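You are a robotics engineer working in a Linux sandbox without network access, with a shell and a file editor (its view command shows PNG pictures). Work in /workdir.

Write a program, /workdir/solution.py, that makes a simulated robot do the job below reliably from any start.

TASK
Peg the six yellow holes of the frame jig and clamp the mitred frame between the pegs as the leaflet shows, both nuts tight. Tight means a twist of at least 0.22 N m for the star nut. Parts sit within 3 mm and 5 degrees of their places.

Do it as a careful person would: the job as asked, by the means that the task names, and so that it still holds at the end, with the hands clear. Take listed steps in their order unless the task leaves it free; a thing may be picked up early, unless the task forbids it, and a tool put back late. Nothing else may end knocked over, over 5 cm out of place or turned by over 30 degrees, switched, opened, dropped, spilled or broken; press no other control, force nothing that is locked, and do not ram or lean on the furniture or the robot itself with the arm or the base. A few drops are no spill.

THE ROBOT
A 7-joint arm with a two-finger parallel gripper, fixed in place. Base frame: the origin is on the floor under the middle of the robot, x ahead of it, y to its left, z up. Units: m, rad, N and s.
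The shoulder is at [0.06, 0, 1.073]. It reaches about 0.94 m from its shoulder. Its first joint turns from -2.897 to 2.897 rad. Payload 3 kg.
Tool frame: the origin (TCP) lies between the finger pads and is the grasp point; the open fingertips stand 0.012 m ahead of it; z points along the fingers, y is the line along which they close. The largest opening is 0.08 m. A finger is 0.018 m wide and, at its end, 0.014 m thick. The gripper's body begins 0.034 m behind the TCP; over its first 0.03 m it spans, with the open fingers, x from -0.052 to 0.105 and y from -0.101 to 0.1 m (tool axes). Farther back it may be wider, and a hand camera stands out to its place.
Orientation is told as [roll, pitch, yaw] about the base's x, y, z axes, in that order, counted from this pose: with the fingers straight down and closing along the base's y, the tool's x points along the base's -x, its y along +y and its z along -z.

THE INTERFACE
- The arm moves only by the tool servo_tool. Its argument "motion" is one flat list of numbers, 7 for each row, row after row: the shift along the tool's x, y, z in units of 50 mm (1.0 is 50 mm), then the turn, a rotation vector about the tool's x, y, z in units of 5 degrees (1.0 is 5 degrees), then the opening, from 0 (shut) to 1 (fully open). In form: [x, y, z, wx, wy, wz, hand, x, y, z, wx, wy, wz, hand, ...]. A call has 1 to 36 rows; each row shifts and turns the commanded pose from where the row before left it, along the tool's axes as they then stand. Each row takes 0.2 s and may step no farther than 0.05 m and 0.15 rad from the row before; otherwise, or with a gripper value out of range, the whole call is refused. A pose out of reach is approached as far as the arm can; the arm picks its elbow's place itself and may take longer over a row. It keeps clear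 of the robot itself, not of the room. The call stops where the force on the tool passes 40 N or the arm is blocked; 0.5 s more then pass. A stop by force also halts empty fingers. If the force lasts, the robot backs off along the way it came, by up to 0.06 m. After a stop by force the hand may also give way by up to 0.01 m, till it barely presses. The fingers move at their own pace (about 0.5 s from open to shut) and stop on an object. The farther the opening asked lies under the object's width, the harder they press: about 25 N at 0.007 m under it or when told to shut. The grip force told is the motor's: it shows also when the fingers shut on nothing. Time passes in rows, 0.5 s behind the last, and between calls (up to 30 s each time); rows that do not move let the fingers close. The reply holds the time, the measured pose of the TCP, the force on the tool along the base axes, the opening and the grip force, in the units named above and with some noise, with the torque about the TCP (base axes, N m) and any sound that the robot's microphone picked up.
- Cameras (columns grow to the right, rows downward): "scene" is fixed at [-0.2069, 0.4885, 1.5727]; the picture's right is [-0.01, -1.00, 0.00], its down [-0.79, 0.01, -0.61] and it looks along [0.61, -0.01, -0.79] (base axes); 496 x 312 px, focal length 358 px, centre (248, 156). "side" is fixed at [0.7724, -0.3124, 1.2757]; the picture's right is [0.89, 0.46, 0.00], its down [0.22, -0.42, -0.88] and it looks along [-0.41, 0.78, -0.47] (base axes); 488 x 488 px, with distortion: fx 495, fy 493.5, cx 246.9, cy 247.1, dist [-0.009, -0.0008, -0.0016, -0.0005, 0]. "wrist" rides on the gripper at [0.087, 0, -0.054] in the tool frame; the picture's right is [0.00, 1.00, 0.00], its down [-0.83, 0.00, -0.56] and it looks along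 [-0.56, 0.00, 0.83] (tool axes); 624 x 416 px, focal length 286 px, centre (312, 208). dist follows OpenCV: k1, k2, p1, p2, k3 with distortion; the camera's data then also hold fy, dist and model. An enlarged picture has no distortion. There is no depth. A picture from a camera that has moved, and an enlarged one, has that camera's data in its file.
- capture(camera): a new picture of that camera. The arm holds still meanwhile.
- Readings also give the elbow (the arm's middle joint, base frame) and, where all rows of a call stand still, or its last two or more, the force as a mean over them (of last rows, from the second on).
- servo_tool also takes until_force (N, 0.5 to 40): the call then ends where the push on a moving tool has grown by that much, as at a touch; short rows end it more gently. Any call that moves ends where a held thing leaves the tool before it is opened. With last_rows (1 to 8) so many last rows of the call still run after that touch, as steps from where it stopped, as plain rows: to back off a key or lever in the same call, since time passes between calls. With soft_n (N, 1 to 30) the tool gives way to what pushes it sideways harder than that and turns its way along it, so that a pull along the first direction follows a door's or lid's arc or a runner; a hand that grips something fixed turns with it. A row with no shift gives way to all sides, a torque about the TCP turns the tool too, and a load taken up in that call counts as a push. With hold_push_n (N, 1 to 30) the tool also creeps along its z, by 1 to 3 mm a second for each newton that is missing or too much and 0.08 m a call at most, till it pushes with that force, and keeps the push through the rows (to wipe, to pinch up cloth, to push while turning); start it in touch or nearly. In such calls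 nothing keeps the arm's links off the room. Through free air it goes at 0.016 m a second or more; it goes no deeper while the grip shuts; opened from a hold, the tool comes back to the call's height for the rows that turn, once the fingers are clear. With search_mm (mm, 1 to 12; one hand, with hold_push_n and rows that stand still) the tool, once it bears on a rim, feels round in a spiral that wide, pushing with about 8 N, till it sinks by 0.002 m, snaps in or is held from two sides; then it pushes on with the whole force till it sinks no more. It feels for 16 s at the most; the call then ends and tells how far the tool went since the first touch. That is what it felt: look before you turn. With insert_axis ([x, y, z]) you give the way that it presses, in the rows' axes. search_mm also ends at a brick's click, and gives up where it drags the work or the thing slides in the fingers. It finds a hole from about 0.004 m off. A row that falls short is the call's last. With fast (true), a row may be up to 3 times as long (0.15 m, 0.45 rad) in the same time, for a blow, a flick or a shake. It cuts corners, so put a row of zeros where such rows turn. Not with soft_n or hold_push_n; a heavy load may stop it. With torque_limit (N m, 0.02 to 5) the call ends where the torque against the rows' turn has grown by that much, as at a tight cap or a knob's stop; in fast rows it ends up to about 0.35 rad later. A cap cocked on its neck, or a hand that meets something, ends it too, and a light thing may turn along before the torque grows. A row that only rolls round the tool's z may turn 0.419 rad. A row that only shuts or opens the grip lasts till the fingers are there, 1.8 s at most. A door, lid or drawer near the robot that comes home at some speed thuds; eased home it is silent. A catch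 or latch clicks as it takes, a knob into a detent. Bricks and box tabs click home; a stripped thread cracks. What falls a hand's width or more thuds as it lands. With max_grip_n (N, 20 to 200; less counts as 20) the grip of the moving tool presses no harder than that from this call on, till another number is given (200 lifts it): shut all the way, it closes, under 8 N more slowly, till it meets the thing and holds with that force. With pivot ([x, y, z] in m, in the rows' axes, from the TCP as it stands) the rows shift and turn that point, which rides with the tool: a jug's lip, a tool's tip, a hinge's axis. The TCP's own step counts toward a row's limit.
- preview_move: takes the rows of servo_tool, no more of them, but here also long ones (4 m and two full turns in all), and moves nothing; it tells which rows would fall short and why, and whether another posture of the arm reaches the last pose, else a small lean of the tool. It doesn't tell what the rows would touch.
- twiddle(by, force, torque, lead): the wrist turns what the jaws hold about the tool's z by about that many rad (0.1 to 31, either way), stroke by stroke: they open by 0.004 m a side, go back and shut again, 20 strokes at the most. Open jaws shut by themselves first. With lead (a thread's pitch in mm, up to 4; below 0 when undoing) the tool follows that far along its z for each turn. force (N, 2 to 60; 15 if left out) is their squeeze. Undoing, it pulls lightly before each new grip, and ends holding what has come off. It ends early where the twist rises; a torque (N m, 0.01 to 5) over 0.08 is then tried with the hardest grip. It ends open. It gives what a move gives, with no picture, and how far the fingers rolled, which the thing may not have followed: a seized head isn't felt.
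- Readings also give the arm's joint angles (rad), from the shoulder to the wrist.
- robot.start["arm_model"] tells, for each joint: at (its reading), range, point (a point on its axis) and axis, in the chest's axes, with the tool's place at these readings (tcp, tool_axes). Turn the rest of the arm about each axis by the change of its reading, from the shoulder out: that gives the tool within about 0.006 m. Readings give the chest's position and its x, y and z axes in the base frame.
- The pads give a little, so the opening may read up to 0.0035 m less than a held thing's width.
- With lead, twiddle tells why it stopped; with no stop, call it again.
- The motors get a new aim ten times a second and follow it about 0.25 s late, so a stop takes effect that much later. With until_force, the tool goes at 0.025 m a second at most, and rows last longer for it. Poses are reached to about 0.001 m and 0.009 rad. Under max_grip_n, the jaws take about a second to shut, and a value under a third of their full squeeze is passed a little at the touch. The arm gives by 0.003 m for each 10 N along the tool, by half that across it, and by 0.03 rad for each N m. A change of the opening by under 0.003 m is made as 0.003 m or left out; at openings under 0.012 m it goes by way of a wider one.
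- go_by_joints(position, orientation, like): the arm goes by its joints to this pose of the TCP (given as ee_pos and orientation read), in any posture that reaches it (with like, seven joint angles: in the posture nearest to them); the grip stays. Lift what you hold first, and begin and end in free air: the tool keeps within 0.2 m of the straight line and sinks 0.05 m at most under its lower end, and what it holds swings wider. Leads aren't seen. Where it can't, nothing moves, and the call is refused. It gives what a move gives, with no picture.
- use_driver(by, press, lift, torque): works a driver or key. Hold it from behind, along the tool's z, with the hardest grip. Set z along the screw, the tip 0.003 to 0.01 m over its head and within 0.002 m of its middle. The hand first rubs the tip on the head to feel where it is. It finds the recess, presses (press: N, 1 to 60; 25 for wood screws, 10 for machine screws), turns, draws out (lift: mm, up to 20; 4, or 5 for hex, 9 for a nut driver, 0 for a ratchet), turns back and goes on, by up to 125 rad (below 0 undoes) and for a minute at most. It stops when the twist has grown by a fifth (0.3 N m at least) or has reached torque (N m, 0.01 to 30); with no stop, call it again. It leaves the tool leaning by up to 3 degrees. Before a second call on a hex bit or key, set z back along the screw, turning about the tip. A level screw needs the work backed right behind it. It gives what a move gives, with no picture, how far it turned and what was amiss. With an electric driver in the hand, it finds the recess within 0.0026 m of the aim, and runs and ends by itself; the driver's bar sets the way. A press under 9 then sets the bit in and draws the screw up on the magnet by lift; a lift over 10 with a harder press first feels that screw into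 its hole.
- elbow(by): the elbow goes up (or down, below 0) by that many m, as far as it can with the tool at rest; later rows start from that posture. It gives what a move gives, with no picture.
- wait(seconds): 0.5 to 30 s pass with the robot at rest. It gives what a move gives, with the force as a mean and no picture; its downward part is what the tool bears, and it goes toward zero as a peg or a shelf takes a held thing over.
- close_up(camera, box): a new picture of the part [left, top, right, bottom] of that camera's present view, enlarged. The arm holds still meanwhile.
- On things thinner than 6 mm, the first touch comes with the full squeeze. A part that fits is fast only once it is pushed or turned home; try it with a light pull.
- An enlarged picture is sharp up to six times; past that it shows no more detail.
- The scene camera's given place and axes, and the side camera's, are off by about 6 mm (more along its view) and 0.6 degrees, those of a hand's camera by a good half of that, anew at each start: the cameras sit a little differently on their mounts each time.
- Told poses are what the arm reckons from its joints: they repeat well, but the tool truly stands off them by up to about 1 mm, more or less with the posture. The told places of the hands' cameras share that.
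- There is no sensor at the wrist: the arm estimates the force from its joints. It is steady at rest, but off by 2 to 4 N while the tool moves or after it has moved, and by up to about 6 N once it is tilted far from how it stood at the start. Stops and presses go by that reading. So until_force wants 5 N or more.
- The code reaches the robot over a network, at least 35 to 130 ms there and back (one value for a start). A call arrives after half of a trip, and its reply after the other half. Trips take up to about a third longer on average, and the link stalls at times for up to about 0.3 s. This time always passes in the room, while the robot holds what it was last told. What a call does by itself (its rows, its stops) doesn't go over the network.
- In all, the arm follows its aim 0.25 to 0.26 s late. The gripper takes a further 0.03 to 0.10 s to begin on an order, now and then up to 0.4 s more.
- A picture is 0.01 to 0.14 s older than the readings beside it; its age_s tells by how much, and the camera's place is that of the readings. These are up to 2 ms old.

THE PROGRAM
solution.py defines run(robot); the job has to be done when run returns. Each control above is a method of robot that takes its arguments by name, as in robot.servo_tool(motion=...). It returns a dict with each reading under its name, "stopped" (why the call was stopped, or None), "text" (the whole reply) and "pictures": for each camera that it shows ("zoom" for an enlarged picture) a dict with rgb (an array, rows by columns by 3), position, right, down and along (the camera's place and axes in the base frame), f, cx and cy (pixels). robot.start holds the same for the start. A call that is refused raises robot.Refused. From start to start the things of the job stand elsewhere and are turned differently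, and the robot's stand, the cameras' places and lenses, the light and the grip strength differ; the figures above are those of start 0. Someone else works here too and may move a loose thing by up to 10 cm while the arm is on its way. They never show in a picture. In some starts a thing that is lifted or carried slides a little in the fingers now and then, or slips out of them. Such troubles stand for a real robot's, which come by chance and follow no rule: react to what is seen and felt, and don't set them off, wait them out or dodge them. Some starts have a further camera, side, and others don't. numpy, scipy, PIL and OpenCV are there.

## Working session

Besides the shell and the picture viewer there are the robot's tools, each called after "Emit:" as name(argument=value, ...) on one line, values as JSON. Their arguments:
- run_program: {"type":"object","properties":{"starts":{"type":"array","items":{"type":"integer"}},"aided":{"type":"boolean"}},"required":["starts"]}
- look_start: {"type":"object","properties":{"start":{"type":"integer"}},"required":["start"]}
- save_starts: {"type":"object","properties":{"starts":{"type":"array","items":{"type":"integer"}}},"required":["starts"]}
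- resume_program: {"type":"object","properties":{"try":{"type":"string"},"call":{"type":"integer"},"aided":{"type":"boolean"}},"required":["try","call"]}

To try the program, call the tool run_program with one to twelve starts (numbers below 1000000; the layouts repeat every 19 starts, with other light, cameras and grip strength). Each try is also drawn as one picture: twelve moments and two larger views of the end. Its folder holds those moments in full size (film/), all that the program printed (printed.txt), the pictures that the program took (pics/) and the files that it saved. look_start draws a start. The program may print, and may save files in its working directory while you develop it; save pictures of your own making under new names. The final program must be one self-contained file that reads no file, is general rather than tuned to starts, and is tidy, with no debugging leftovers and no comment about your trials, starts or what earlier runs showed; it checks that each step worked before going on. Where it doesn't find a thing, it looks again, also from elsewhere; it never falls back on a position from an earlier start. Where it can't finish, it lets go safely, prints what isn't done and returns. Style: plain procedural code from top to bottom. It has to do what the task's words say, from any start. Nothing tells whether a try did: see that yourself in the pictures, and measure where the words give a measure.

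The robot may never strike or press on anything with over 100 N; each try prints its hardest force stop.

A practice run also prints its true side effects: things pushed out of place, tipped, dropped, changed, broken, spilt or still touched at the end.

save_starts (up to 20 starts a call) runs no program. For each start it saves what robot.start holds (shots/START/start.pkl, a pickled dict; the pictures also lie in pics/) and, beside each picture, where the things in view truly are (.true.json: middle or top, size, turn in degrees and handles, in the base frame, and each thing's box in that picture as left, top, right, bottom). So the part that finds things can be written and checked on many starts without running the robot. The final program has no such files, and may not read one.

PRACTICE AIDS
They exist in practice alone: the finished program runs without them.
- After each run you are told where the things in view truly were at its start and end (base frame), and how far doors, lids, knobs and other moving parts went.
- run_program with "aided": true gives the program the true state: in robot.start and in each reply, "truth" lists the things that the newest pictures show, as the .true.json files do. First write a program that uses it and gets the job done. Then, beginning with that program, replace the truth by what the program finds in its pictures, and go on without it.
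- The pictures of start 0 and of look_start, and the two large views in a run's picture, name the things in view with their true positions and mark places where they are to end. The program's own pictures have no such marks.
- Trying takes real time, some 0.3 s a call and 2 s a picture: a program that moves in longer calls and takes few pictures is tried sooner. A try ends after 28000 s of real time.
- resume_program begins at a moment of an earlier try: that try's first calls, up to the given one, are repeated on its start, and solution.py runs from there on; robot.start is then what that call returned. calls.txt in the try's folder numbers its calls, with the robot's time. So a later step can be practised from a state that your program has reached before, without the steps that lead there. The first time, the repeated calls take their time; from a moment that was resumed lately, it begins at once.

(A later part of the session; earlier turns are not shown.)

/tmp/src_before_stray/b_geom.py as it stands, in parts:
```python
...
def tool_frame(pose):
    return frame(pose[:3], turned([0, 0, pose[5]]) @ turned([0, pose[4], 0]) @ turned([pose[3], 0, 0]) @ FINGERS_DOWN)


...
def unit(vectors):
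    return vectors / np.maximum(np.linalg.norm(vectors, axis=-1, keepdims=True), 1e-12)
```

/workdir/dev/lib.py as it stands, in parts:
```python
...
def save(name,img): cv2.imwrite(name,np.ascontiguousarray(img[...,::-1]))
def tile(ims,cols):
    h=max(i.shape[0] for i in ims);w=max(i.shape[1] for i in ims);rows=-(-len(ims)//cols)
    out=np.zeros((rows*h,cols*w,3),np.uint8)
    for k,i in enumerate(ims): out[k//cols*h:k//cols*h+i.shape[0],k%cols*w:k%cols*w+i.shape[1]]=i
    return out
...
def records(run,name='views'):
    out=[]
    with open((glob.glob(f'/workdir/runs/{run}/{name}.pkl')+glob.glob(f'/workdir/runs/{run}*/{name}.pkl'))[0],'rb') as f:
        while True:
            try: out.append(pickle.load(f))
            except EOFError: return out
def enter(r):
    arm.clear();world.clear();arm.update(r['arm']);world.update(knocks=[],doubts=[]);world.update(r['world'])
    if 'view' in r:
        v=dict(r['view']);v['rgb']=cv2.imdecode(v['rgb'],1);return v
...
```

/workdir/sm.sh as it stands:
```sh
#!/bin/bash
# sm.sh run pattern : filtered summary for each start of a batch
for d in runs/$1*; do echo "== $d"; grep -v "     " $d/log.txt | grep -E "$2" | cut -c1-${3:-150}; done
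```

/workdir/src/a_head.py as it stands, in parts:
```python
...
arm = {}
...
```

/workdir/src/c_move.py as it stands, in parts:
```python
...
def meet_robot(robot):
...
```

View /workdir/runs/031_start33/film.png

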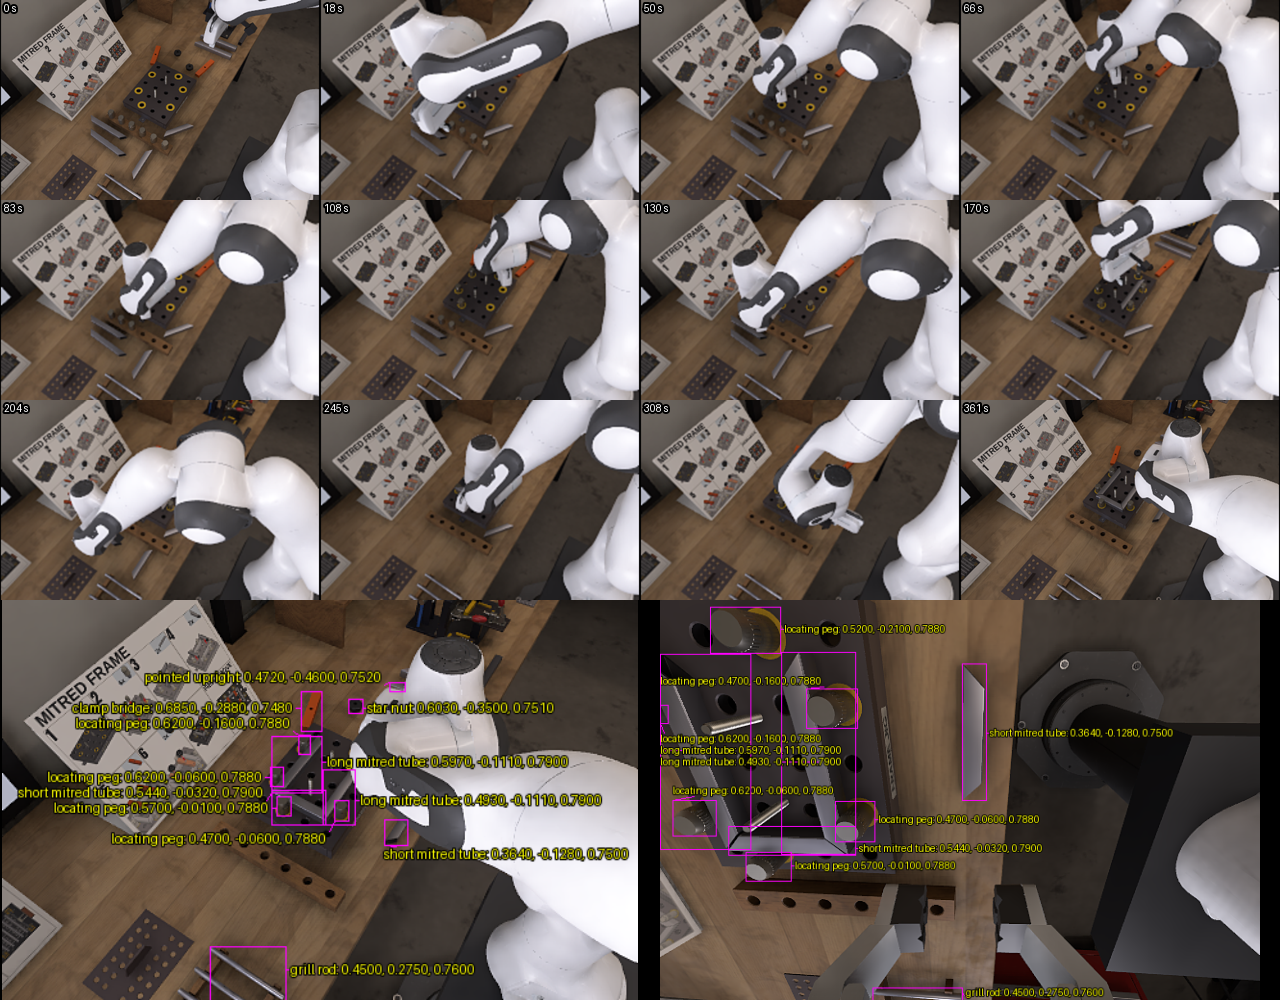

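```bash
cd /workdir; python - <<'P'
import re,glob,pickle,numpy as np
for f in sorted(glob.glob('runs/03[01]*/log.txt')):
    m=0;best=''
    for l in open(f):
        r=re.search(r'J \[(.*?)\]',l)
        if r:
            j=[float(x) for x in r.group(1).split(',')]
            if len(j)==4 and abs(j[3])>m: m=abs(j[3]);best=l
    print(f,m,re.sub(r'F \[.*?o ','',best)[:140].strip())
s=pickle.load(open('shots/0/start.pkl','rb'))
for k,v in s['arm_model'].items(): print(k,v)
P
sed -n 185,192p runs/031_start33/calls.txt | cut -c1-250; cat dev/lib.py | head -60
```

```text
runs/030_start1/log.txt 1.39 [273 t494]     servo 10 {'until_force': 8} [0.4878, 0.0347, 0.7602] [0.002, -0.119, 0.222] 0.0363 J [-2.19, -0.56, 2.49, 1.39]
runs/030_start12/log.txt 0.81 [242 t390]     servo 8  [0.3562, 0.5237, 0.8154] [0.0, 0.258, -2.358] 0.0196 J [0.64, 0.56, 0.36, -0.81]
runs/030_start15/log.txt 0.71 [299 t487]     servo 10 {'until_force': 8} [0.2743, 0.2479, 0.7533] [-0.003, 0.003, 2.356] 0.0218 J [1.0, 0.33, 0.04, 0.71]
runs/030_start23/log.txt 0.95 [559 t1027]     servo 21  [0.408, 0.4671, 0.8583] [0.009, 0.896, 2.302] 0.048 J [0.93, 0.66, 0.26, -0.95]
runs/030_start3/log.txt 0.83 [379 t894]     twidd 0 {'by': -31, 'lead': -1.25, 'torque': 0.8} [0.4708, 0.4416, 0.8446] [0.012, -0.009, -1.588] 0.0491 J [-0.03, 0.76, 0.9
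runs/030_start4/log.txt 0.62 [365 t664]     servo 26  [0.6041, 0.2391, 0.9526] [-0.007, 0.351, -1.192] 0.0797 J [0.8, 0.34, -0.5, 0.62]
runs/031_start24/log.txt 0.65 [168 t247]     servo 5 {'until_force': 8} [0.4671, 0.4921, 0.8151] [-0.002, 0.258, -2.361] 0.0198 J [0.5, 0.63, 0.35, -0.65]
runs/031_start25/log.txt 1.14 [178 t274]     servo 11 {'until_force': 8} [0.1372, 0.5124, 0.7608] [-0.002, 0.265, -2.354] 0.0198 J [1.25, 0.54, 0.08, -1.14]
runs/031_start26/log.txt 1.28 [182 t283]     servo 10 {'until_force': 8} [0.1839, 0.4883, 0.7593] [0.003, 0.267, -2.354] 0.0195 J [1.09, 0.53, 0.11, -1.28]
runs/031_start27/log.txt 0.46 [24 t40]     servo 10 {'until_force': 8} [0.2281, 0.4185, 0.7862] [-0.002, 0.0, 1.569] 0.0409 J [0.75, 0.38, 0.35, -0.46]
runs/031_start28/log.txt 0.56 [249 t580]     twidd 0 {'by': 31, 'lead': 1.25, 'torque': 0.4} [0.5951, 0.0002, 0.8336] [0.007, -0.002, -2.461] 0.0511 J [0.72, 0.48, -0.68,
runs/031_start29/log.txt 0.98 [133 t200]     servo 10 {'until_force': 8} [0.3568, 0.3429, 0.757] [-0.002, 0.005, -0.77] 0.0298 J [1.64, 0.58, -0.62, 0.98]
runs/031_start30/log.txt 0.55 [197 t328]     servo 1  [0.1193, 0.5596, 0.7571] [0.001, 0.0, 3.098] 0.0197 J [1.03, 0.67, 0.39, -0.55]
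runs/031_start31/log.txt 0.7 [122 t198]     servo 10 {'until_force': 8} [0.2742, 0.7743, 0.7574] [-0.003, 0.124, -1.803] 0.0357 J [1.0, 1.34, 0.6, -0.7]
runs/031_start32/log.txt 0.57 [209 t324]     servo 8  [0.3552, 0.4516, 0.8163] [0.0, 0.262, -2.358] 0.0196 J [0.85, 0.41, 0.07, -0.57]
runs/031_start33/log.txt 2.8 [175 t271]     servo 27  [0.3699, 0.0004, 0.8089] [0.0, -0.244, -1.564] 0.0196 J [0.52, 0.39, -0.26, 2.8]
runs/031_start34/log.txt 2.22 [180 t278]     servo 10 {'until_force': 8} [0.268, 0.3214, 0.7783] [0.004, 0.304, -2.188] 0.0296 J [0.37, 0.39, 0.4, -2.22]
runs/031_start35/log.txt 0.55 [207 t355]     servo 10 {'until_force': 8} [0.4545, 0.2075, 0.7535] [0.004, 0.002, -0.096] 0.0374 J [0.84, 0.47, -0.25, 0.55]
at [0.81472, -0.25517, 0.00489, 2.41257, 0.00157, 0.98437, 0.81856]
range [[-2.86234, 2.86234], [-1.72788, 1.72788], [-2.86234, 2.86234], [0.10472, 3.03687], [-2.86234, 2.86234], [-0.57596, 3.12414], [-3.64774, 2.07694]]
point [[0.06, 0.0, 0.0], [0.06, 0.0, 0.0], [0.0053, -0.058, 0.3058], [0.0598, 0.0003, 0.3266], [0.3094, 0.2673, 0.1828], [0.3094, 0.2673, 0.1828], [0.3695, 0.3315, 0.0758]]
axis [[0.0, 0.0, 1.0], [-0.7276, 0.6861, 0.0], [-0.1732, -0.1836, 0.9676], [-0.7307, 0.6827, -0.0012], [0.5691, 0.6081, -0.5535], [-0.7302, 0.6833, 0.0], [0.0, 0.0, -1.0]]
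slides [False, False, False, False, False, False, False]
tcp [0.3695, 0.3315, -0.0242]
tool_axes [[-1.0, 0.0001, 0.0], [0.0001, 1.0, 0.0], [0.0, 0.0, -1.0]]
185 293.2 s servo_tool
186 294.4 s servo_tool
187 295.5 s elbow
188 296.3 s servo_tool
189 297.3 s servo_tool
190 298.1 s servo_tool
191 299.0 s servo_tool
192 299.8 s servo_tool
import sys,pickle,time,glob,json;sys.path.insert(0,'/workdir')
for f in sorted(glob.glob('/workdir/src/[a-y]_*.py')): exec(compile(open(f).read(),f,'exec'))
from tr import truth
np.set_printoptions(suppress=True,linewidth=200)
def load_survey(i):
    p=sorted(glob.glob(f'/workdir/runs/*_start{i}/survey.pkl'))[-1]
    d=pickle.load(open(p,'rb'));arm.clear();world.clear();arm.update(d['arm']);return d
def true_jig(i):
    T=truth(i%19);P=np.array([t['centre'] for t in T if 'peg' in t['name']]);yaw=[t['yaw'] for t in T if 'peg' in t['name']][0]
    K=level_frame(*P.mean(0)[:2],0,np.radians(yaw));return K@frame([0.195,0.02,0.78])
def save(name,img): cv2.imwrite(name,np.ascontiguousarray(img[...,::-1]))
def tile(ims,cols):
    h=max(i.shape[0] for i in ims);w=max(i.shape[1] for i in ims);rows=-(-len(ims)//cols)
    out=np.zeros((rows*h,cols*w,3),np.uint8)
    for k,i in enumerate(ims): out[k//cols*h:k//cols*h+i.shape[0],k%cols*w:k%cols*w+i.shape[1]]=i
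    return out
KIND={'locating peg':'peg','long mitred tube':'long tube','short mitred tube':'short tube','clamp bridge':'bridge','star nut':'nut'}
def true_parts(T):
    return [(KIND[t['name']],level_frame(*t['centre'],np.radians(t['yaw']+(90 if t['name'] in('clamp bridge','star nut') else 0)))) for t in T if t['name'] in KIND]
def overlay(view,items,zoom=3,crop=None,gamma=0.7):
    im=cv2.resize((255*(view['rgb']/255)**gamma).astype(np.uint8),None,fx=zoom,fy=zoom,interpolation=cv2.INTER_CUBIC)
    for kind,m in items:
        e=jig_edges() if kind=='jig' else edges_of(kind)(view,m)
        for u,v in (project(view,apply(m,e[:,:3]))+0.5)*zoom-0.5:
            if abs(u)<1e4 and abs(v)<1e4: cv2.circle(im,(int(round(u)),int(round(v))),1 if zoom>3 else 0,(0,255,0),-1)
    if crop:
        x,y,h=crop;x=int(np.clip(x,h,624-h));y=int(np.clip(y,h,416-h));im=im[(y-h)*zoom:(y+h)*zoom,(x-h)*zoom:(x+h)*zoom]
    return im
def setup(i):
    d=load_survey(i);J,M=calibrate(d['views'],d['jig']);arm['mount']=M
    for v in d['views']: v['camera']=v['told']@M
    world.update(jig=J,parts=[],knocks=[]);learn_wood(d['views']);return d['views']
PERIOD={'peg':1e-6,'nut':math.pi/3,'bridge':math.pi}
def compare(kind,m,TP):
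    t=min((x for k,x in TP if k==kind),key=lambda x:np.linalg.norm(x[:3,3]-m[:3,3]))
    return np.r_[(m[:3,3]-t[:3,3])*1000,np.degrees(wrap(heading(m)-heading(t),PERIOD.get(kind,2*math.pi)))]
def describe(g):
    if g is None: return 'NONE'
    c,G,o=g;p=Rotation.from_matrix(G[:3,:3]@FINGERS_DOWN).as_euler('xyz');return f'c{c:.1f} s{G[0,3]*1000:.0f} p{p[1]:.2f} o{o*1000:.0f}'
def map_image():
    m=height_maps();im=np.dstack([(m['narrow'][::2,::2]+0.04)*2500,(m['top'][::2,::2]+0.04)*2500,world['bench']*90.]);return np.clip(im,0,255).astype(np.uint8)[::-1]
def records(run,name='views'):
    out=[]
    with open((glob.glob(f'/workdir/runs/{run}/{name}.pkl')+glob.glob(f'/workdir/runs/{run}*/{name}.pkl'))[0],'rb') as f:
        while True:
            try: out.append(pickle.load(f))
            except EOFError: return out
def enter(r):
    arm.clear();world.clear();arm.update(r['arm']);world.update(knocks=[],doubts=[]);world.update(r['world'])
    if 'view' in r:
        v=dict(r['view']);v['rgb']=cv2.imdecode(v['rgb'],1);return v
def v6(m): return np.r_[m[:3,3]*1000,np.degrees(Rotation.from_matrix(m[:3,:3]).as_rotvec())].round(1)
def truth_rel(r,J,word=''):
    return [(t['name'][:5],*(apply(inverse(J),t['centre'])*1000).round(1).tolist(),round(t['yaw']-math.degrees(heading(J))),t['tilt']) for t in r['truth'] or [] if word in t['name'] and t['name'] in KIND]
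def held_frame(v): return v['tool']@inverse(arm['held']['grip'])
def run_survey(run):
    RR=records(run);views=[enter(r) for r in RR[:8]];enter(records(run,'states')[0]);world.pop('rack',None);world.pop('clutter',None)
    for v in views: v['camera']=v['told']@arm['mount']
    world['parts']=[];return views
def rel(m): return v6(inverse(world['jig'])@m)
```

```bash
cd /workdir; grep -n "stopped'" runs/031_start25/log.txt runs/031_start35/log.txt | grep -v "changed by as much" | cut -c1-420; ./sm.sh 031_start35 "TROUBLE|PICK|PUT|STROKE|FOUND" 150 | head -40
```

```text
runs/031_start25/log.txt:55:[57 t82]     servo 3 {'hold_push_n': 8, 'search_mm': 4} [0.3747, 0.5016, 0.8017] [-0.002, -0.012, 1.587] F [1.5, -0.6, -0.4] T [-0.06, -0.01, 0.09] o 0.0249 J [1.25, 0.57, -0.23, 0.26] {'stopped': 'stopped in row 3: it sank and bears again, or is held from two sides; the commanded pose is now the measured one', 'the tool went since the first touch': [0.0002, -0.0008, 0.0002]} 
runs/031_start25/log.txt:101:[97 t141]     servo 3 {'hold_push_n': 8, 'search_mm': 4} [0.4102, 0.3247, 0.8012] [0.003, -0.007, 1.586] F [-0.2, 0.4, 0.4] T [-0.06, 0.01, 0.16] o 0.0249 J [1.06, 0.36, -0.27, 0.3] {'stopped': 'stopped in row 3: it sank and bears again, or is held from two sides; the commanded pose is now the measured one', 'the tool went since the first touch': [0.0002, -0.0006, 0.0001]} 
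runs/031_start25/log.txt:174:[161 t243]     servo 10 {'until_force': 16} [0.2663, 0.3452, 0.7722] [0.0, 0.0, 0.899] F [0.3, -1.2, -0.7] T [0.14, -0.09, 0.08] o 0.0296 J [1.08, 0.32, -0.03, 0.06] {'stopped': 'stopped in row 6: the force on the tool passed its limit at 40 N (the readings are from after the stop); the commanded pose is now the measured one'} 
runs/031_start25/log.txt:232:[210 t334]     servo 3  [0.7429, 0.2747, 0.8077] [0.0, 0.246, -0.581] F [1.2, -1.1, -1.4] T [0.11, 0.11, 0.01] o 0.0 J [0.5, 1.05, -0.27, 0.47] {'stopped': 'stopped in row 3: the held thing left the tool; the commanded pose is now the measured one'} 
runs/031_start25/log.txt:306:[275 t553]     twidd 0 {'by': 31, 'lead': 1.25, 'torque': 0.4} [0.3998, 0.4421, 0.8331] [-0.004, -0.003, -0.187] F [1.1, -1.3, 0.2] T [0.09, 0.02, 0.04] o 0.0513 J [1.15, 0.43, -0.23, 0.17] {'stopped': 'the twist at the wrist rose to the torque asked for', 'fingers rolled': 5.428, 'strokes': 4} 
runs/031_start25/log.txt:325:[291 t732]     twidd 0 {'by': 31, 'lead': 1.25, 'torque': 0.4} [0.4559, 0.3855, 0.8346] [-0.002, -0.002, -0.258] F [1.6, -0.8, -0.3] T [0.02, 0.12, 0.1] o 0.0511 J [1.03, 0.42, -0.25, 0.19] {'stopped': 'the twist at the wrist rose to the torque asked for', 'fingers rolled': 5.428, 'strokes': 5} 
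runs/031_start35/log.txt:89:[87 t157]     servo 3 {'hold_push_n': 8, 'search_mm': 4} [0.3051, 0.4313, 0.8015] [0.0, -0.003, 1.58] F [-1.8, 0.2, 1.2] T [-0.1, -0.15, 0.1] o 0.0248 J [0.99, 0.38, 0.06, -0.05] {'stopped': 'stopped in row 3: it sank and bears again, or is held from two sides; the commanded pose is now the measured one', 'the tool went since the first touch': [0.0002, -0.0004, -0.0002]} 
runs/031_start35/log.txt:243:[222 t379]     servo 24 {'until_force': 16} [0.3064, 0.3138, 0.7687] [0.002, 0.002, 1.089] F [-1.7, -0.2, 0.2] T [0.05, -0.14, -0.03] o 0.0308 J [1.08, 0.33, -0.12, 0.28] {'stopped': 'stopped in row 3: the force on the tool passed its limit at 40 N (the readings are from after the stop); the commanded pose is now the measured one'} 
runs/031_start35/log.txt:258:[235 t401]     servo 24 {'until_force': 16} [0.3076, 0.3135, 0.7687] [-0.002, -0.002, 1.087] F [-0.7, -0.2, -0.2] T [0.11, -0.06, 0.02] o 0.0305 J [1.07, 0.33, -0.11, 0.26] {'stopped': 'stopped in row 3: the force on the tool passed its limit at 40 N (the readings are from after the stop); the commanded pose is now the measured one'} 
runs/031_start35/log.txt:317:[287 t594]     twidd 0 {'by': 31, 'lead': 1.25, 'torque': 0.4} [0.4219, 0.4205, 0.8346] [0.003, 0.011, -0.194] F [-1.9, -0.4, 0.1] T [0.18, -0.25, -0.07] o 0.0512 J [1.0, 0.41, -0.14, 0.13] {'stopped': 'the twist at the wrist rose to the torque asked for', 'fingers rolled': 5.445, 'strokes': 4} 
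runs/031_start35/log.txt:335:[302 t765]     twidd 0 {'by': 31, 'lead': 1.25, 'torque': 0.4} [0.3644, 0.4771, 0.8353] [-0.002, 0.0, -0.311] F [-0.6, 0.3, 0.2] T [0.07, -0.1, 0.08] o 0.0512 J [1.24, 0.44, -0.23, 0.18] {'stopped': 'the twist at the wrist rose to the torque asked for', 'fingers rolled': 5.445, 'strokes': 4} 
== runs/031_start35
[20 t26] PICK peg (-194.8 4 -8.2 0 0 0) grip (0 0 13 0 0 135) 0.041
[35 t71] PICK peg (-194.9 99.9 -8.1 0 0 0) grip (0 0 13 0 0 135) 0.041
[48 t90] PICK peg (-194.8 -92 -8.1 0 0 0) grip (0 0 13 0 0 135) 0.041
[63 t126] PICK peg (-194.9 52 -8.2 0 0 0) grip (0 0 13 0 0 135) 0.041
[76 t143] PICK peg (-194.9 -140.1 -8.2 0 0 0) grip (0 0 13 0 0 135) 0.041
[90 t167] PICK peg (-194.9 -44 -8.2 0 0 0) grip (0 0 13 0 0 135) 0.041
[103 t184] PICK long tube (-339.7 110.2 -29.7 0 0 -88.3) grip (-12 0 7 0 6.9 0) 0.036000000000000004
[119 t213] PICK long tube (-243.8 69.5 -30.3 0 0 92.7) grip (0 0 7 0 0 180) 0.02500000000000002
[125 t225] TROUBLE the fingers came down on something at the long tube
[133 t238] FOUND long tube (-272.5 57.9 -30.3 0 0 92.2) 1.0 
[139 t250] PICK long tube (-272.5 57.9 -30.3 0 0 92.2) grip (0 0 7 0 0 180) 0.03600000000000002
[161 t288] PICK short tube (-253 -124.7 -30.7 0 0 92.7) grip (20 0 9 0 6.9 0) 0.036000000000000004
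[179 t315] PICK short tube (-320.8 -58.2 -30.4 0 0 -109) grip (24 0 9 0 0 180) 0.03600000000000001
[203 t351] PICK bridge (214.5 -127.5 -32.7 0 0 39.4) grip (0 0 7 0 0 0) 0.038
[216 t369] STROKE bridge (31.8 -159.2 -32.7 0 0 17.5) (31.8 -159.2 -12.7 145.2 -106.4 0) (132.7 -179.7 -12.7 145.2 -106.4 0)
[229 t389] FOUND bridge (32.8 -158.4 -32.7 0 0 17.6) 1.0 
[229 t389] STROKE bridge (32.8 -158.4 -32.7 0 0 17.6) (32.8 -158.4 -12.7 145.2 -106.3 0) (133.7 -178.9 -12.7 145.2 -106.3 0)
[242 t411] FOUND bridge (34.2 -157.4 -32.5 0 0 17.7) 1.0 
[242 t411] STROKE bridge (34.2 -157.4 -32.5 0 0 17.7) (34.2 -157.4 -12.5 145.4 -106.2 0) (43.3 -185.9 -12.5 145.4 -106.2 0)
[255 t434] FOUND bridge (42.5 -185 -32.6 0 0 17.7) 1.0 
[255 t434] PICK bridge (42.5 -185 -32.6 0 0 17.7) grip (-8 0 7 0 0 0) 0.038
[274 t461] PICK nut (218.8 25.4 -28.9 0 0 29.8) grip (0 0 5 0 0 0) 0.047009856485934975
[289 t631] PICK nut (232.9 137.6 -28.9 0 0 11.3) grip (0 0 5 0 0 0) 0.047009856485934975
```

```bash
cd /workdir; sed -n '236,246p;252,260p;266,275p' runs/031_start35/log.txt | cut -c1-260; echo; sed -n '166,176p' runs/031_start25/log.txt | cut -c1-260; echo;  sed -n '125,140p' runs/031_start35/log.txt | cut -c1-260; echo; grep -n -A14 STROKE runs/031_start34/log.txt | cut -c1-230 | head -30
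```

```text
[216 t369] NEXT bridge real 455
[216 t369] STROKE bridge (31.8 -159.2 -32.7 0 0 17.5) (31.8 -159.2 -12.7 145.2 -106.4 0) (132.7 -179.7 -12.7 145.2 -106.4 0)
[217 t369]     servo 11  [0.3028, 0.3141, 0.8171] [0.002, 0.003, 1.089] F [-1.5, -0.6, -0.4] T [0.08, -0.2, -0.01] o 0.0308 J [1.19, 0.16, -0.25, 0.15]  
[218 t374] CONFIRM bridge 1 True (0.1 0.7 -0.1 0 0 -0.1) 0.98 [0.99 1.  ]
[219 t374]     servo 1  [0.3031, 0.3145, 0.8071] [0.002, 0.002, 1.089] F [-1.2, 1.1, 0.1] T [-0.14, -0.11, 0.02] o 0.0308 J [1.18, 0.19, -0.22, 0.18]  
[220 t375]     servo 10 {'until_force': 8} [0.303, 0.3144, 0.7702] [0.002, 0.002, 1.089] F [-0.7, 0.1, 2.0] T [-0.03, 0.02, 0.06] o 0.0308 J [1.09, 0.32, -0.12, 0.28]  
[221 t377]     servo 8 {'hold_push_n': 9} [0.3029, 0.3144, 0.7684] [0.0, 0.0, 1.087] F [-2.7, -1.9, 10.6] T [-0.09, -0.12, 0.1] o 0.0306 J [1.09, 0.33, -0.12, 0.28]  
[222 t379]     servo 24 {'until_force': 16} [0.3064, 0.3138, 0.7687] [0.002, 0.002, 1.089] F [-1.7, -0.2, 0.2] T [0.05, -0.14, -0.03] o 0.0308 J [1.08, 0.33, -0.12, 0.28] {'stopped': 'stopped in row 3: the force on the tool passed its limit at 40 N (the readin
[223 t380]     servo 3  [0.3067, 0.3133, 0.8178] [0.002, 0.002, 1.089] F [0.3, -0.1, -1.6] T [0.09, 0.11, 0.05] o 0.0308 J [1.17, 0.16, -0.24, 0.14]  
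[223 t382] LOOK AGAIN
[224 t382]     servo 5  [0.3002, 0.305, 0.961] [-0.002, 0.345, 0.903] F [-1.1, -0.9, -0.1] T [0.17, 0.0, 0.0] o 0.08 J [1.18, -0.13, -0.28, -0.04]  
[229 t389] STROKE bridge (32.8 -158.4 -32.7 0 0 17.6) (32.8 -158.4 -12.7 145.2 -106.3 0) (133.7 -178.9 -12.7 145.2 -106.3 0)
[230 t389]     servo 10  [0.3042, 0.3139, 0.8171] [-0.002, -0.002, 1.089] F [-1.4, 0.3, 0.7] T [-0.01, -0.1, 0.14] o 0.0305 J [1.18, 0.16, -0.24, 0.14]  
[231 t395] CONFIRM bridge 1 True (0.1 0.6 -0.6 0 0 -0.1) 0.98 [0.99 1.  ]
[232 t395]     servo 1  [0.304, 0.3143, 0.8067] [-0.002, -0.004, 1.087] F [-0.8, -0.2, 0.9] T [-0.11, -0.03, -0.08] o 0.0305 J [1.16, 0.19, -0.22, 0.17]  
[233 t396]     servo 10 {'until_force': 8} [0.3039, 0.3142, 0.7703] [-0.002, -0.002, 1.087] F [0.0, -0.2, 1.1] T [0.13, -0.11, 0.05] o 0.0305 J [1.08, 0.32, -0.11, 0.26]  
[234 t399]     servo 8 {'hold_push_n': 9} [0.3038, 0.3142, 0.7685] [0.0, -0.002, 1.087] F [-0.8, -2.3, 6.5] T [0.07, -0.05, 0.09] o 0.0304 J [1.08, 0.33, -0.11, 0.26]  
[235 t401]     servo 24 {'until_force': 16} [0.3076, 0.3135, 0.7687] [-0.002, -0.002, 1.087] F [-0.7, -0.2, -0.2] T [0.11, -0.06, 0.02] o 0.0305 J [1.07, 0.33, -0.11, 0.26] {'stopped': 'stopped in row 3: the force on the tool passed its limit at 40 N (the read
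[236 t402]     servo 3  [0.3074, 0.3128, 0.8187] [-0.003, -0.004, 1.087] F [-0.6, 0.3, -1.5] T [-0.05, -0.09, -0.02] o 0.0305 J [1.16, 0.15, -0.23, 0.12]  
[236 t403] LOOK AGAIN
[242 t411] NEXT bridge real 505
[242 t411] STROKE bridge (34.2 -157.4 -32.5 0 0 17.7) (34.2 -157.4 -12.5 145.4 -106.2 0) (43.3 -185.9 -12.5 145.4 -106.2 0)
[243 t411]     servo 10  [0.3059, 0.3137, 0.8175] [0.005, 0.002, 1.094] F [-1.5, -0.1, 0.6] T [0.03, -0.22, 0.0] o 0.0299 J [1.1, 0.16, -0.17, 0.12]  
[244 t417] CONFIRM bridge 1 True (0.4 0.8 -0.6 0 0 -0.1) 0.98 [0.99 1.  ]
[245 t417]     servo 1  [0.3064, 0.3138, 0.8064] [0.005, 0.0, 1.092] F [0.5, -0.6, 0.8] T [0.11, 0.07, -0.02] o 0.0299 J [1.15, 0.2, -0.2, 0.19]  
[246 t418]     servo 10 {'until_force': 8} [0.3063, 0.3137, 0.77] [-0.002, -0.003, 1.092] F [-0.6, -0.6, 0.9] T [0.1, -0.2, 0.06] o 0.0299 J [1.08, 0.33, -0.12, 0.26]  
[247 t421]     servo 8 {'hold_push_n': 9} [0.3061, 0.314, 0.7684] [0.0, -0.002, 1.094] F [-1.7, -3.1, 9.7] T [-0.02, -0.03, 0.03] o 0.0298 J [1.08, 0.33, -0.11, 0.26]  
[248 t423]     servo 7 {'until_force': 16} [0.2925, 0.2891, 0.7685] [0.0, -0.005, 1.094] F [-0.8, 3.7, 7.7] T [-0.12, 0.01, -0.02] o 0.0299 J [1.03, 0.3, -0.07, 0.28]  
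[249 t425]     servo 3  [0.2922, 0.2875, 0.8153] [-0.002, -0.004, 1.093] F [0.1, -0.5, -1.7] T [0.03, 0.01, -0.03] o 0.0299 J [1.17, 0.11, -0.25, 0.11]  
[249 t426] LOOK AGAIN

[155 t233] CHECK short tube 0 True (0 -0.7 -0.1 0 0 -0.1) [np.float64(0.92), np.float64(0.88)] 
[155 t233] NEXT short tube real 307
[155 t233] STROKE short tube (-47.6 -161.1 -30.1 0 0 6.3) (-47.6 -161.1 -8.1 134.1 -120.1 0) (-85.2 -185.4 -8.1 134.1 -120.1 0)
[156 t233]     servo 11  [0.279, 0.3335, 0.823] [0.002, 0.005, 0.892] F [1.1, -0.6, -1.0] T [0.01, 0.07, 0.06] o 0.0296 J [1.06, 0.13, -0.06, 0.04]  
[157 t238] CONFIRM short tube 1 True (-0.1 -1.1 -0.3 0 0 0.1) 0.94 [1. 1.]
[158 t238]     servo 1  [0.2792, 0.333, 0.8126] [0.0, 0.0, 0.897] F [2.0, -0.3, 0.4] T [-0.03, 0.13, 0.11] o 0.0296 J [1.06, 0.17, -0.06, 0.04]  
[159 t238]     servo 10 {'until_force': 8} [0.2787, 0.3327, 0.7764] [0.0, 0.0, 0.897] F [1.2, -0.8, -0.3] T [0.11, 0.02, 0.13] o 0.0296 J [1.04, 0.3, -0.03, 0.06]  
[160 t241]     servo 8 {'hold_push_n': 9} [0.2788, 0.3322, 0.7723] [0.0, 0.0, 0.897] F [0.0, -2.5, 7.8] T [0.04, 0.08, 0.1] o 0.0296 J [1.03, 0.31, -0.03, 0.06]  
[161 t243]     servo 10 {'until_force': 16} [0.2663, 0.3452, 0.7722] [0.0, 0.0, 0.899] F [0.3, -1.2, -0.7] T [0.14, -0.09, 0.08] o 0.0296 J [1.08, 0.32, -0.03, 0.06] {'stopped': 'stopped in row 6: the force on the tool passed its limit at 40 N (the readings ar
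[162 t245]     servo 3  [0.2664, 0.3447, 0.8219] [0.0, -0.002, 0.897] F [1.3, 0.0, -1.5] T [-0.03, 0.05, 0.04] o 0.0296 J [1.09, 0.14, -0.06, 0.03]  
[162 t246] LOOK AGAIN

[118 t210]     servo 13  [0.4399, 0.4964, 0.9058] [0.002, 0.353, 0.918] F [-1.4, 0.1, -1.7] T [0.07, -0.08, 0.0] o 0.08 J [1.26, 0.67, -0.43, 0.25]  
[119 t213] CHECK long tube 1 True (-0.6 0.6 0 0 0 -0.6) [np.float64(0.54), np.float64(0.22)] 
[119 t213] NEXT long tube real 276
[119 t213] PICK long tube (-243.8 69.5 -30.3 0 0 92.7) grip (0 0 7 0 0 180) 0.02500000000000002
[120 t213]     elbow 0 {'by': 0.2} [0.4399, 0.4965, 0.9057] [0.0, 0.353, 0.92] F [-1.3, -0.1, 0.0] T [0.03, -0.18, -0.06] o 0.08 J [1.13, 0.64, -0.27, 0.15] {'out of reach, approached as far as the arm can': 'row 1'} 
[121 t215]     servo 25  [0.2702, 0.67, 0.8063] [0.0, 0.004, -2.308] F [-0.7, -0.2, 0.5] T [-0.05, 0.0, 0.02] o 0.0248 J [0.97, 0.86, 0.36, -0.37]  
[122 t220] CONFIRM long tube 1 True (-1.1 0.1 -0.5 0 0 0.1) 0.97 [0.99 1.  ]
[123 t220]     servo 1  [0.2697, 0.6692, 0.7953] [0.002, 0.0, -2.309] F [-1.2, 0.2, 1.4] T [0.0, -0.1, -0.03] o 0.0248 J [0.98, 0.87, 0.35, -0.38]  
[124 t222]     servo 10 {'until_force': 8} [0.2694, 0.67, 0.7726] [0.0, 0.0, -2.309] F [-0.6, -0.6, 1.4] T [0.05, 0.01, 0.05] o 0.0247 J [0.98, 0.92, 0.34, -0.4] {'stopped': "stopped in row 7: the force on the tool changed by as much as was asked; the commande
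[125 t224]     servo 3  [0.2697, 0.6695, 0.8223] [0.002, 0.002, -2.309] F [-0.7, 0.8, -1.7] T [-0.12, -0.02, -0.16] o 0.0248 J [0.96, 0.83, 0.38, -0.38]  
[125 t225] TROUBLE the fingers came down on something at the long tube
[126 t225]     servo 3  [0.2696, 0.6691, 0.8726] [0.0, 0.002, -2.309] F [0.1, 0.8, -0.4] T [-0.06, -0.04, -0.17] o 0.0248 J [0.93, 0.74, 0.41, -0.35]  
[126 t226] LOOK AGAIN
[127 t226]     elbow 0 {'by': 0.2} [0.2698, 0.6698, 0.8726] [0.0, 0.0, -2.309] F [-0.2, -0.1, 0.2] T [-0.01, -0.14, 0.02] o 0.0248 J [1.07, 0.71, 0.23, -0.2] {'out of reach, approached as far as the arm can': 'row 1'} 
[128 t227]     servo 23  [0.2667, 0.6602, 0.9609] [-0.003, 0.349, 1.267] F [-1.4, 0.5, -1.0] T [0.04, -0.01, 0.07] o 0.08 J [1.41, 0.85, -0.25, 0.16]  
[130 t232]     servo 8  [0.2757, 0.6619, 0.9606] [0.003, 0.354, 2.171] F [-2.1, -0.3, -1.4] T [0.07, -0.24, 0.09] o 0.08 J [1.44, 0.74, -0.16, -0.16]  

189:[176 t269] STROKE short tube (-48.3 -128.3 -30.2 0 0 10) (-48.3 -128.3 -6.1 -106.8 -127.2 -16.1) (-103.9 -158.4 -6.1 -106.8 -127.2 -16.1)
190-[177 t269]     servo 29  [0.268, 0.3214, 0.8246] [0.002, 0.304, -2.18] F [0.3, 0.6, 0.1] T [0.01, 0.13, 0.11] o 0.0296 J [0.45, 0.21, 0.28, -1.88]  
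191-[178 t277] CONFIRM short tube 1 True (-0.1 -0.6 -0.1 0 0 -0.4) 0.82 [0.96 1.  ]
192-[179 t277]     servo 1  [0.2679, 0.3216, 0.815] [0.004, 0.304, -2.188] F [-1.2, 0.5, -0.2] T [0.0, -0.23, -0.05] o 0.0296 J [0.43, 0.24, 0.32, -1.98]  
193-[180 t278]     servo 10 {'until_force': 8} [0.268, 0.3214, 0.7783] [0.004, 0.304, -2.188] F [-1.1, 0.0, 0.0] T [0.2, -0.28, -0.2] o 0.0296 J [0.37, 0.39, 0.4, -2.22]  
194-[181 t281]     servo 8 {'hold_push_n': 9} [0.2679, 0.3221, 0.7744] [0.0, 0.298, -2.189] F [-2.9, -1.9, 10.3] T [0.12, -0.1, -0.23] o 0.0295 J [0.37, 0.4, 0.39, -2.22]  
195-[182 t283]     servo 17 {'until_force': 16} [0.2093, 0.3405, 0.7744] [0.0, 0.302, -2.189] F [-0.4, -1.3, 10.4] T [0.18, -0.2, -0.12] o 0.0294 J [0.44, 0.39, 0.5, -2.15]  
196-[183 t287]     servo 3  [0.2081, 0.3408, 0.8216] [0.0, 0.3, -2.189] F [-1.3, 0.5, 0.2] T [-0.01, -0.17, -0.22] o 0.0296 J [0.49, 0.18, 0.43, -1.85]  
197-[183 t288] LOOK AGAIN
198-[184 t288]     servo 24  [0.2043, 0.3324, 0.96] [0.002, 0.347, 1.164] F [1.2, -0.8, -2.0] T [-0.04, -0.02, -0.11] o 0.0794 J [0.61, -0.22, 0.55, 0.12]  
199-[186 t293]     servo 8  [0.2129, 0.3328, 0.9607] [0.005, 0.351, 2.063] F [1.0, -1.7, -0.6] T [0.26, 0.0, 0.09] o 0.0794 J [0.71, -0.28, 0.54, -0.13]  
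200-[188 t296]     servo 15  [0.1981, 0.3388, 0.9611] [-0.003, 0.352, 0.255] F [1.7, -1.5, -1.1] T [0.17, 0.2, -0.17] o 0.0794 J [0.55, -0.28, 0.53, 0.44]  
201-[189 t299] CONFIRM bridge 1 True (0.1 0.3 0 0 0 0) 0.97 [1. 1.]
202-[189 t299] CONFIRM nut 1 True (-0.1 0.3 0 0 0 0.9) 0.97 [0.97 1.  ]
203-[189 t299] FOUND short tube (-103.9 -156.8 -30.2 0 0 11.2) 1.0 
```

```bash
cd /workdir; python - <<'P'
exec(open('dev/lib.py').read())
ims=[]
for run,ns in (('031_start35',(218,225,227)),('031_start25',(157,164,166))):
    R=records(run)
    for n in ns:
        r=min(R,key=lambda r:abs(r['n']-n));v=enter(r);ims.append((255*(v['rgb']/255)**0.7).astype(np.uint8));print(r['n'])
save('/tmp/a.png',tile(ims,3))
P
```

```text
218
225
227
157
164
166
```

View /tmp/a.png

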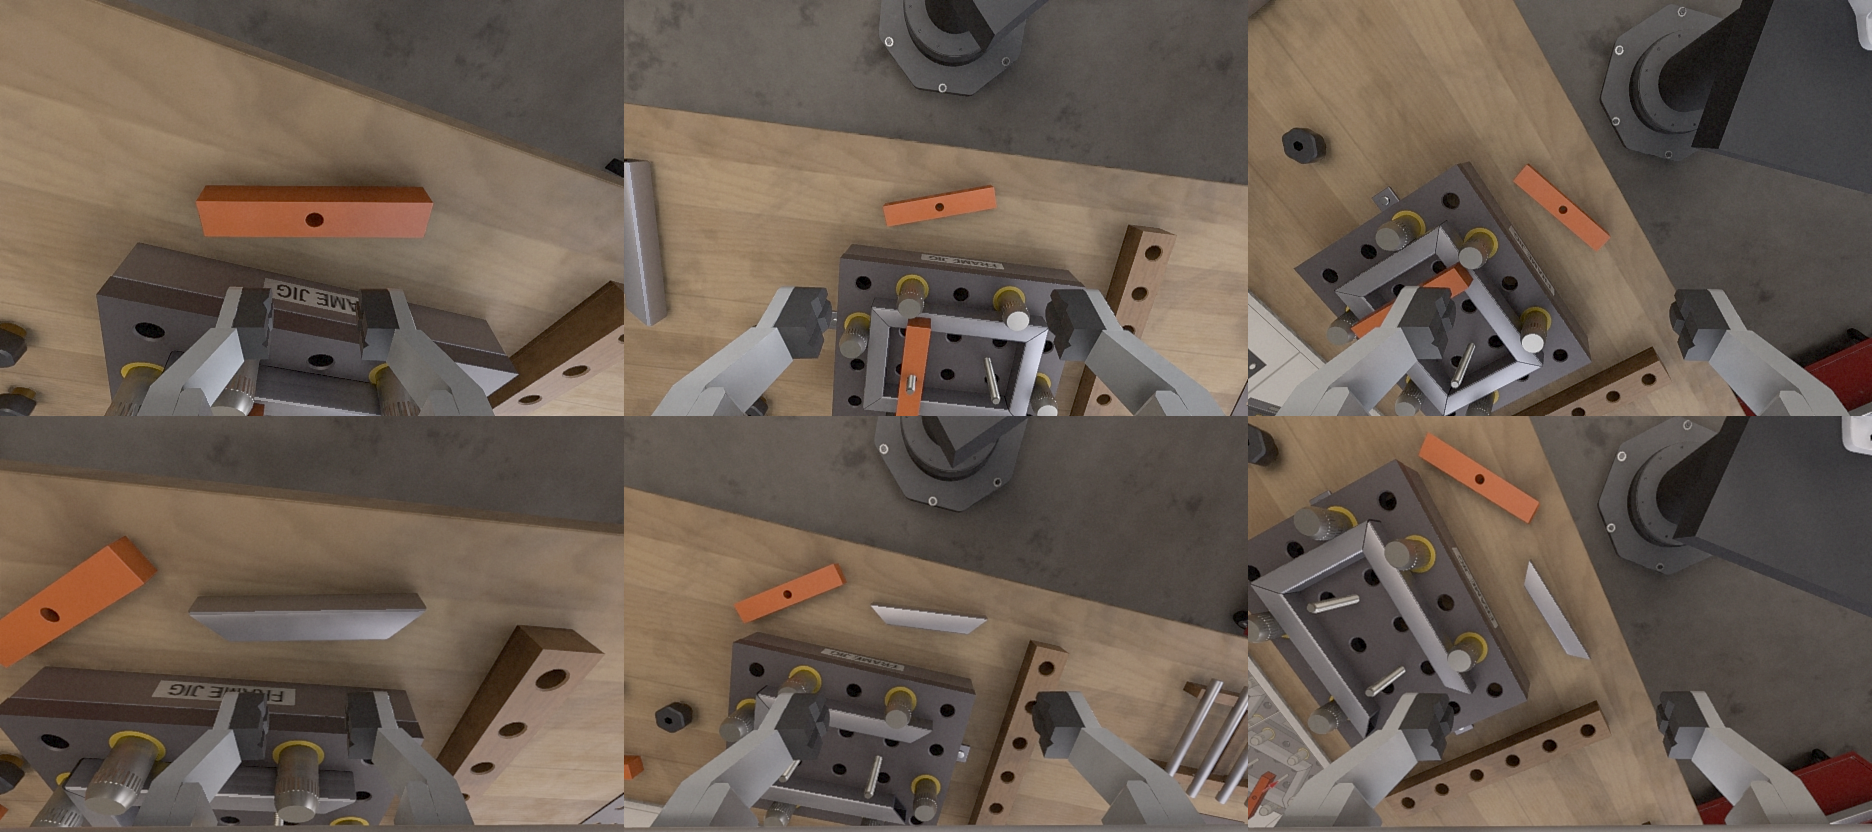

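```bash
cd /workdir; cat > dev/w1.py <<'P'
exec(open('dev/lib.py').read())
import re
s=pickle.load(open('shots/0/start.pkl','rb'))
class R: start=s
meet_robot(R)
M=s['arm_model'];P=np.array(M['point']);A=np.array(M['axis'])
L1=np.linalg.norm(P[3]-P[1]);L2=np.linalg.norm(P[5]-P[3]);kink=math.acos(unit(P[5]-P[3])@A[4]);print(L1,L2,kink,arm['hand_length'],arm['wrist_offset'])
def bend(pose):
    z=tool_frame(pose)[:3,2];w=pose[:3]-arm['hand_length']*z-arm['shoulder']
    out=unit(np.r_[w[:2],0]);side=np.cross([0,0,1],out)
    w=w-arm['wrist_offset']*unit(np.cross(z,side))
    d=np.linalg.norm(w)
    slope=math.atan2(w[2],w@out)-math.acos(np.clip((d*d+L2**2-L1**2)/(2*d*L2),-1,1))-kink
    return slope-math.atan2(z[2],z@out),math.asin(z@side)
print(bend(arm['pose']))
rows=[]
for f in sorted(glob.glob('runs/03[01]*/log.txt')+glob.glob('runs/02[6-9]*/log.txt')):
    for l in open(f):
        r=re.search(r' (\[[-\d., ]*\]) (\[[-\d., ]*\]) F .* J (\[.*?\])',l)
        if r:
            p=np.r_[eval(r.group(1)),eval(r.group(2))];j=eval(r.group(3))
            if len(j)==4: rows.append((*bend(p),j[3],j[2],math.hypot(p[0]-.06,p[1]),p[2]))
rows=np.array(rows);print(len(rows))
import matplotlib;matplotlib.use('Agg');import matplotlib.pyplot as plt
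plt.figure(figsize=(10,7));plt.scatter(rows[:,0],np.abs(rows[:,1]),c=np.abs(rows[:,2]),s=12,cmap='jet',vmax=2);plt.colorbar();plt.xlim(-0.3,1.3);plt.grid();plt.savefig('/tmp/a.png')
for r in (0.28,0.32,0.36,0.4,0.45,0.5,0.6,0.7): print(r,[round(bend(np.array([.06+r,0,z,0,0,0]))[0],2) for z in (0.755,0.8,0.85,0.9,0.95)])
P
python dev/w1.py
```

```text
0.3266001990201476 0.39276914339087277 0.21166678899157046 0.207 0.08794117351957502
(0.984568390780002, 0.0)
6573Traceback (most recent call last):
  File "/workdir/dev/w1.py", line 24, in <module>
    import matplotlib;matplotlib.use('Agg');import matplotlib.pyplot as plt
    ^^^^^^^^^^^^^^^^^
ModuleNotFoundError: No module named 'matplotlib'
```

```bash
cd /workdir; sed -i '/matplotlib/d;/plt.figure/d' dev/w1.py; cat >> dev/w1.py <<'P'
B=[-1,0,0.1,0.2,0.3,0.4,0.5,0.6,0.8,1.0,3];S=[0,0.05,0.15,0.25,0.4,0.6,1.6]
print('b\\s',S)
for b0,b1 in zip(B,B[1:]):
    print(f'{b0:5}',*[(lambda m:f'{m.sum():5d}:{np.abs(rows[m,2]).max():.2f}' if m.any() else ' '*10)((rows[:,0]>=b0)&(rows[:,0]<b1)&(np.abs(rows[:,1])>=s0)&(np.abs(rows[:,1])<s1)) for s0,s1 in zip(S,S[1:])])
print(rows[np.abs(rows[:,2])>1.1].round(2)[::3][:60])
P
python dev/w1.py
```

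```text
0.3266001990201476 0.39276914339087277 0.21166678899157046 0.207 0.08794117351957502
(0.984568390780002, 0.0)
6573
0.28 [-0.15, 0.05, 0.3, 0.56, 0.79]
0.32 [-0.06, 0.1, 0.31, 0.52, 0.73]
0.36 [0.02, 0.16, 0.34, 0.52, 0.7]
0.4 [0.1, 0.22, 0.37, 0.53, 0.69]
0.45 [0.19, 0.29, 0.42, 0.56, 0.71]
0.5 [0.28, 0.37, 0.49, 0.61, 0.74]
0.6 [0.47, 0.55, 0.64, 0.74, 0.84]
0.7 [0.7, 0.76, 0.83, 0.92, 1.01]
b\s [0, 0.05, 0.15, 0.25, 0.4, 0.6, 1.6]
   -1    19:2.56    32:2.37    25:2.59     1:2.60                      
    0    52:1.18    42:1.99     1:0.98                                 
  0.1    88:1.11    50:2.20    12:2.80     1:2.61                      
  0.2   206:1.19    44:2.23     8:0.92     2:0.15                      
  0.3   372:0.96    19:0.96    15:0.90     4:0.40                      
  0.4   673:0.70    50:0.87                                            
  0.5   848:0.92    78:0.82                3:0.17                      
  0.6  1119:0.83   122:0.93    41:0.61    55:0.61                      
  0.8   409:0.75   145:0.64    38:0.37   142:0.71               13:1.40
  1.0   734:0.70   162:0.44   445:0.72   484:0.60               19:0.95
[[-0.17  0.03  1.6  -0.32  0.4   0.81]
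 [ 0.83  1.11  1.39 -0.37  0.4   0.76]
 [-0.23 -0.01 -2.56 -0.18  0.38  0.82]
 [-0.39 -0.01 -2.54  0.09  0.38  0.77]
 [-0.24 -0.07 -1.96 -0.22  0.37  0.82]
 [-0.05  0.11  1.46 -0.63  0.33  0.76]
 [-0.17  0.22  1.51  0.5   0.37  0.76]
 [ 0.03 -0.    1.17  2.61  0.36  0.76]
 [-0.06  0.21  1.15  0.46  0.38  0.8 ]
 [-0.03  0.02  1.39  2.49  0.43  0.76]
 [ 0.05 -0.01  1.11  2.52  0.53  0.82]
 [-0.06 -0.15 -1.28  0.11  0.5   0.76]
 [-0.09  0.24  1.46 -0.09  0.32  0.8 ]
 [-0.04  0.23  1.32 -0.1   0.32  0.81]
 [-0.03 -0.25  2.59 -0.15  0.31  0.76]
 [ 0.12 -0.12  2.04  0.93  0.31  0.81]
 [-0.07 -0.12  1.8   0.67  0.31  0.76]
 [ 0.21 -0.12  2.19  0.97  0.31  0.83]
 [ 0.21 -0.12  2.2   0.98  0.31  0.83]
 [ 0.22 -0.12  2.2   1.02  0.31  0.84]
 [ 0.23 -0.12  2.22  1.04  0.31  0.84]
 [ 0.25 -0.13  2.23  1.09  0.31  0.85]
 [ 0.24 -0.13  2.23  1.11  0.31  0.85]
 [ 0.08 -0.12  1.95  1.02  0.32  0.82]
 [ 0.1  -0.12  1.97  1.1   0.32  0.83]
 [ 0.11 -0.12  1.98  1.12  0.32  0.83]
 [ 0.13 -0.12  2.    1.16  0.32  0.84]
 [ 0.07 -0.12  1.92  1.14  0.32  0.83]
 [-0.23 -0.12  1.34  0.64  0.32  0.76]
 [-0.27 -0.02 -1.98  0.32  0.38  0.82]
 [-0.41 -0.07 -2.15  0.5   0.37  0.77]]
```

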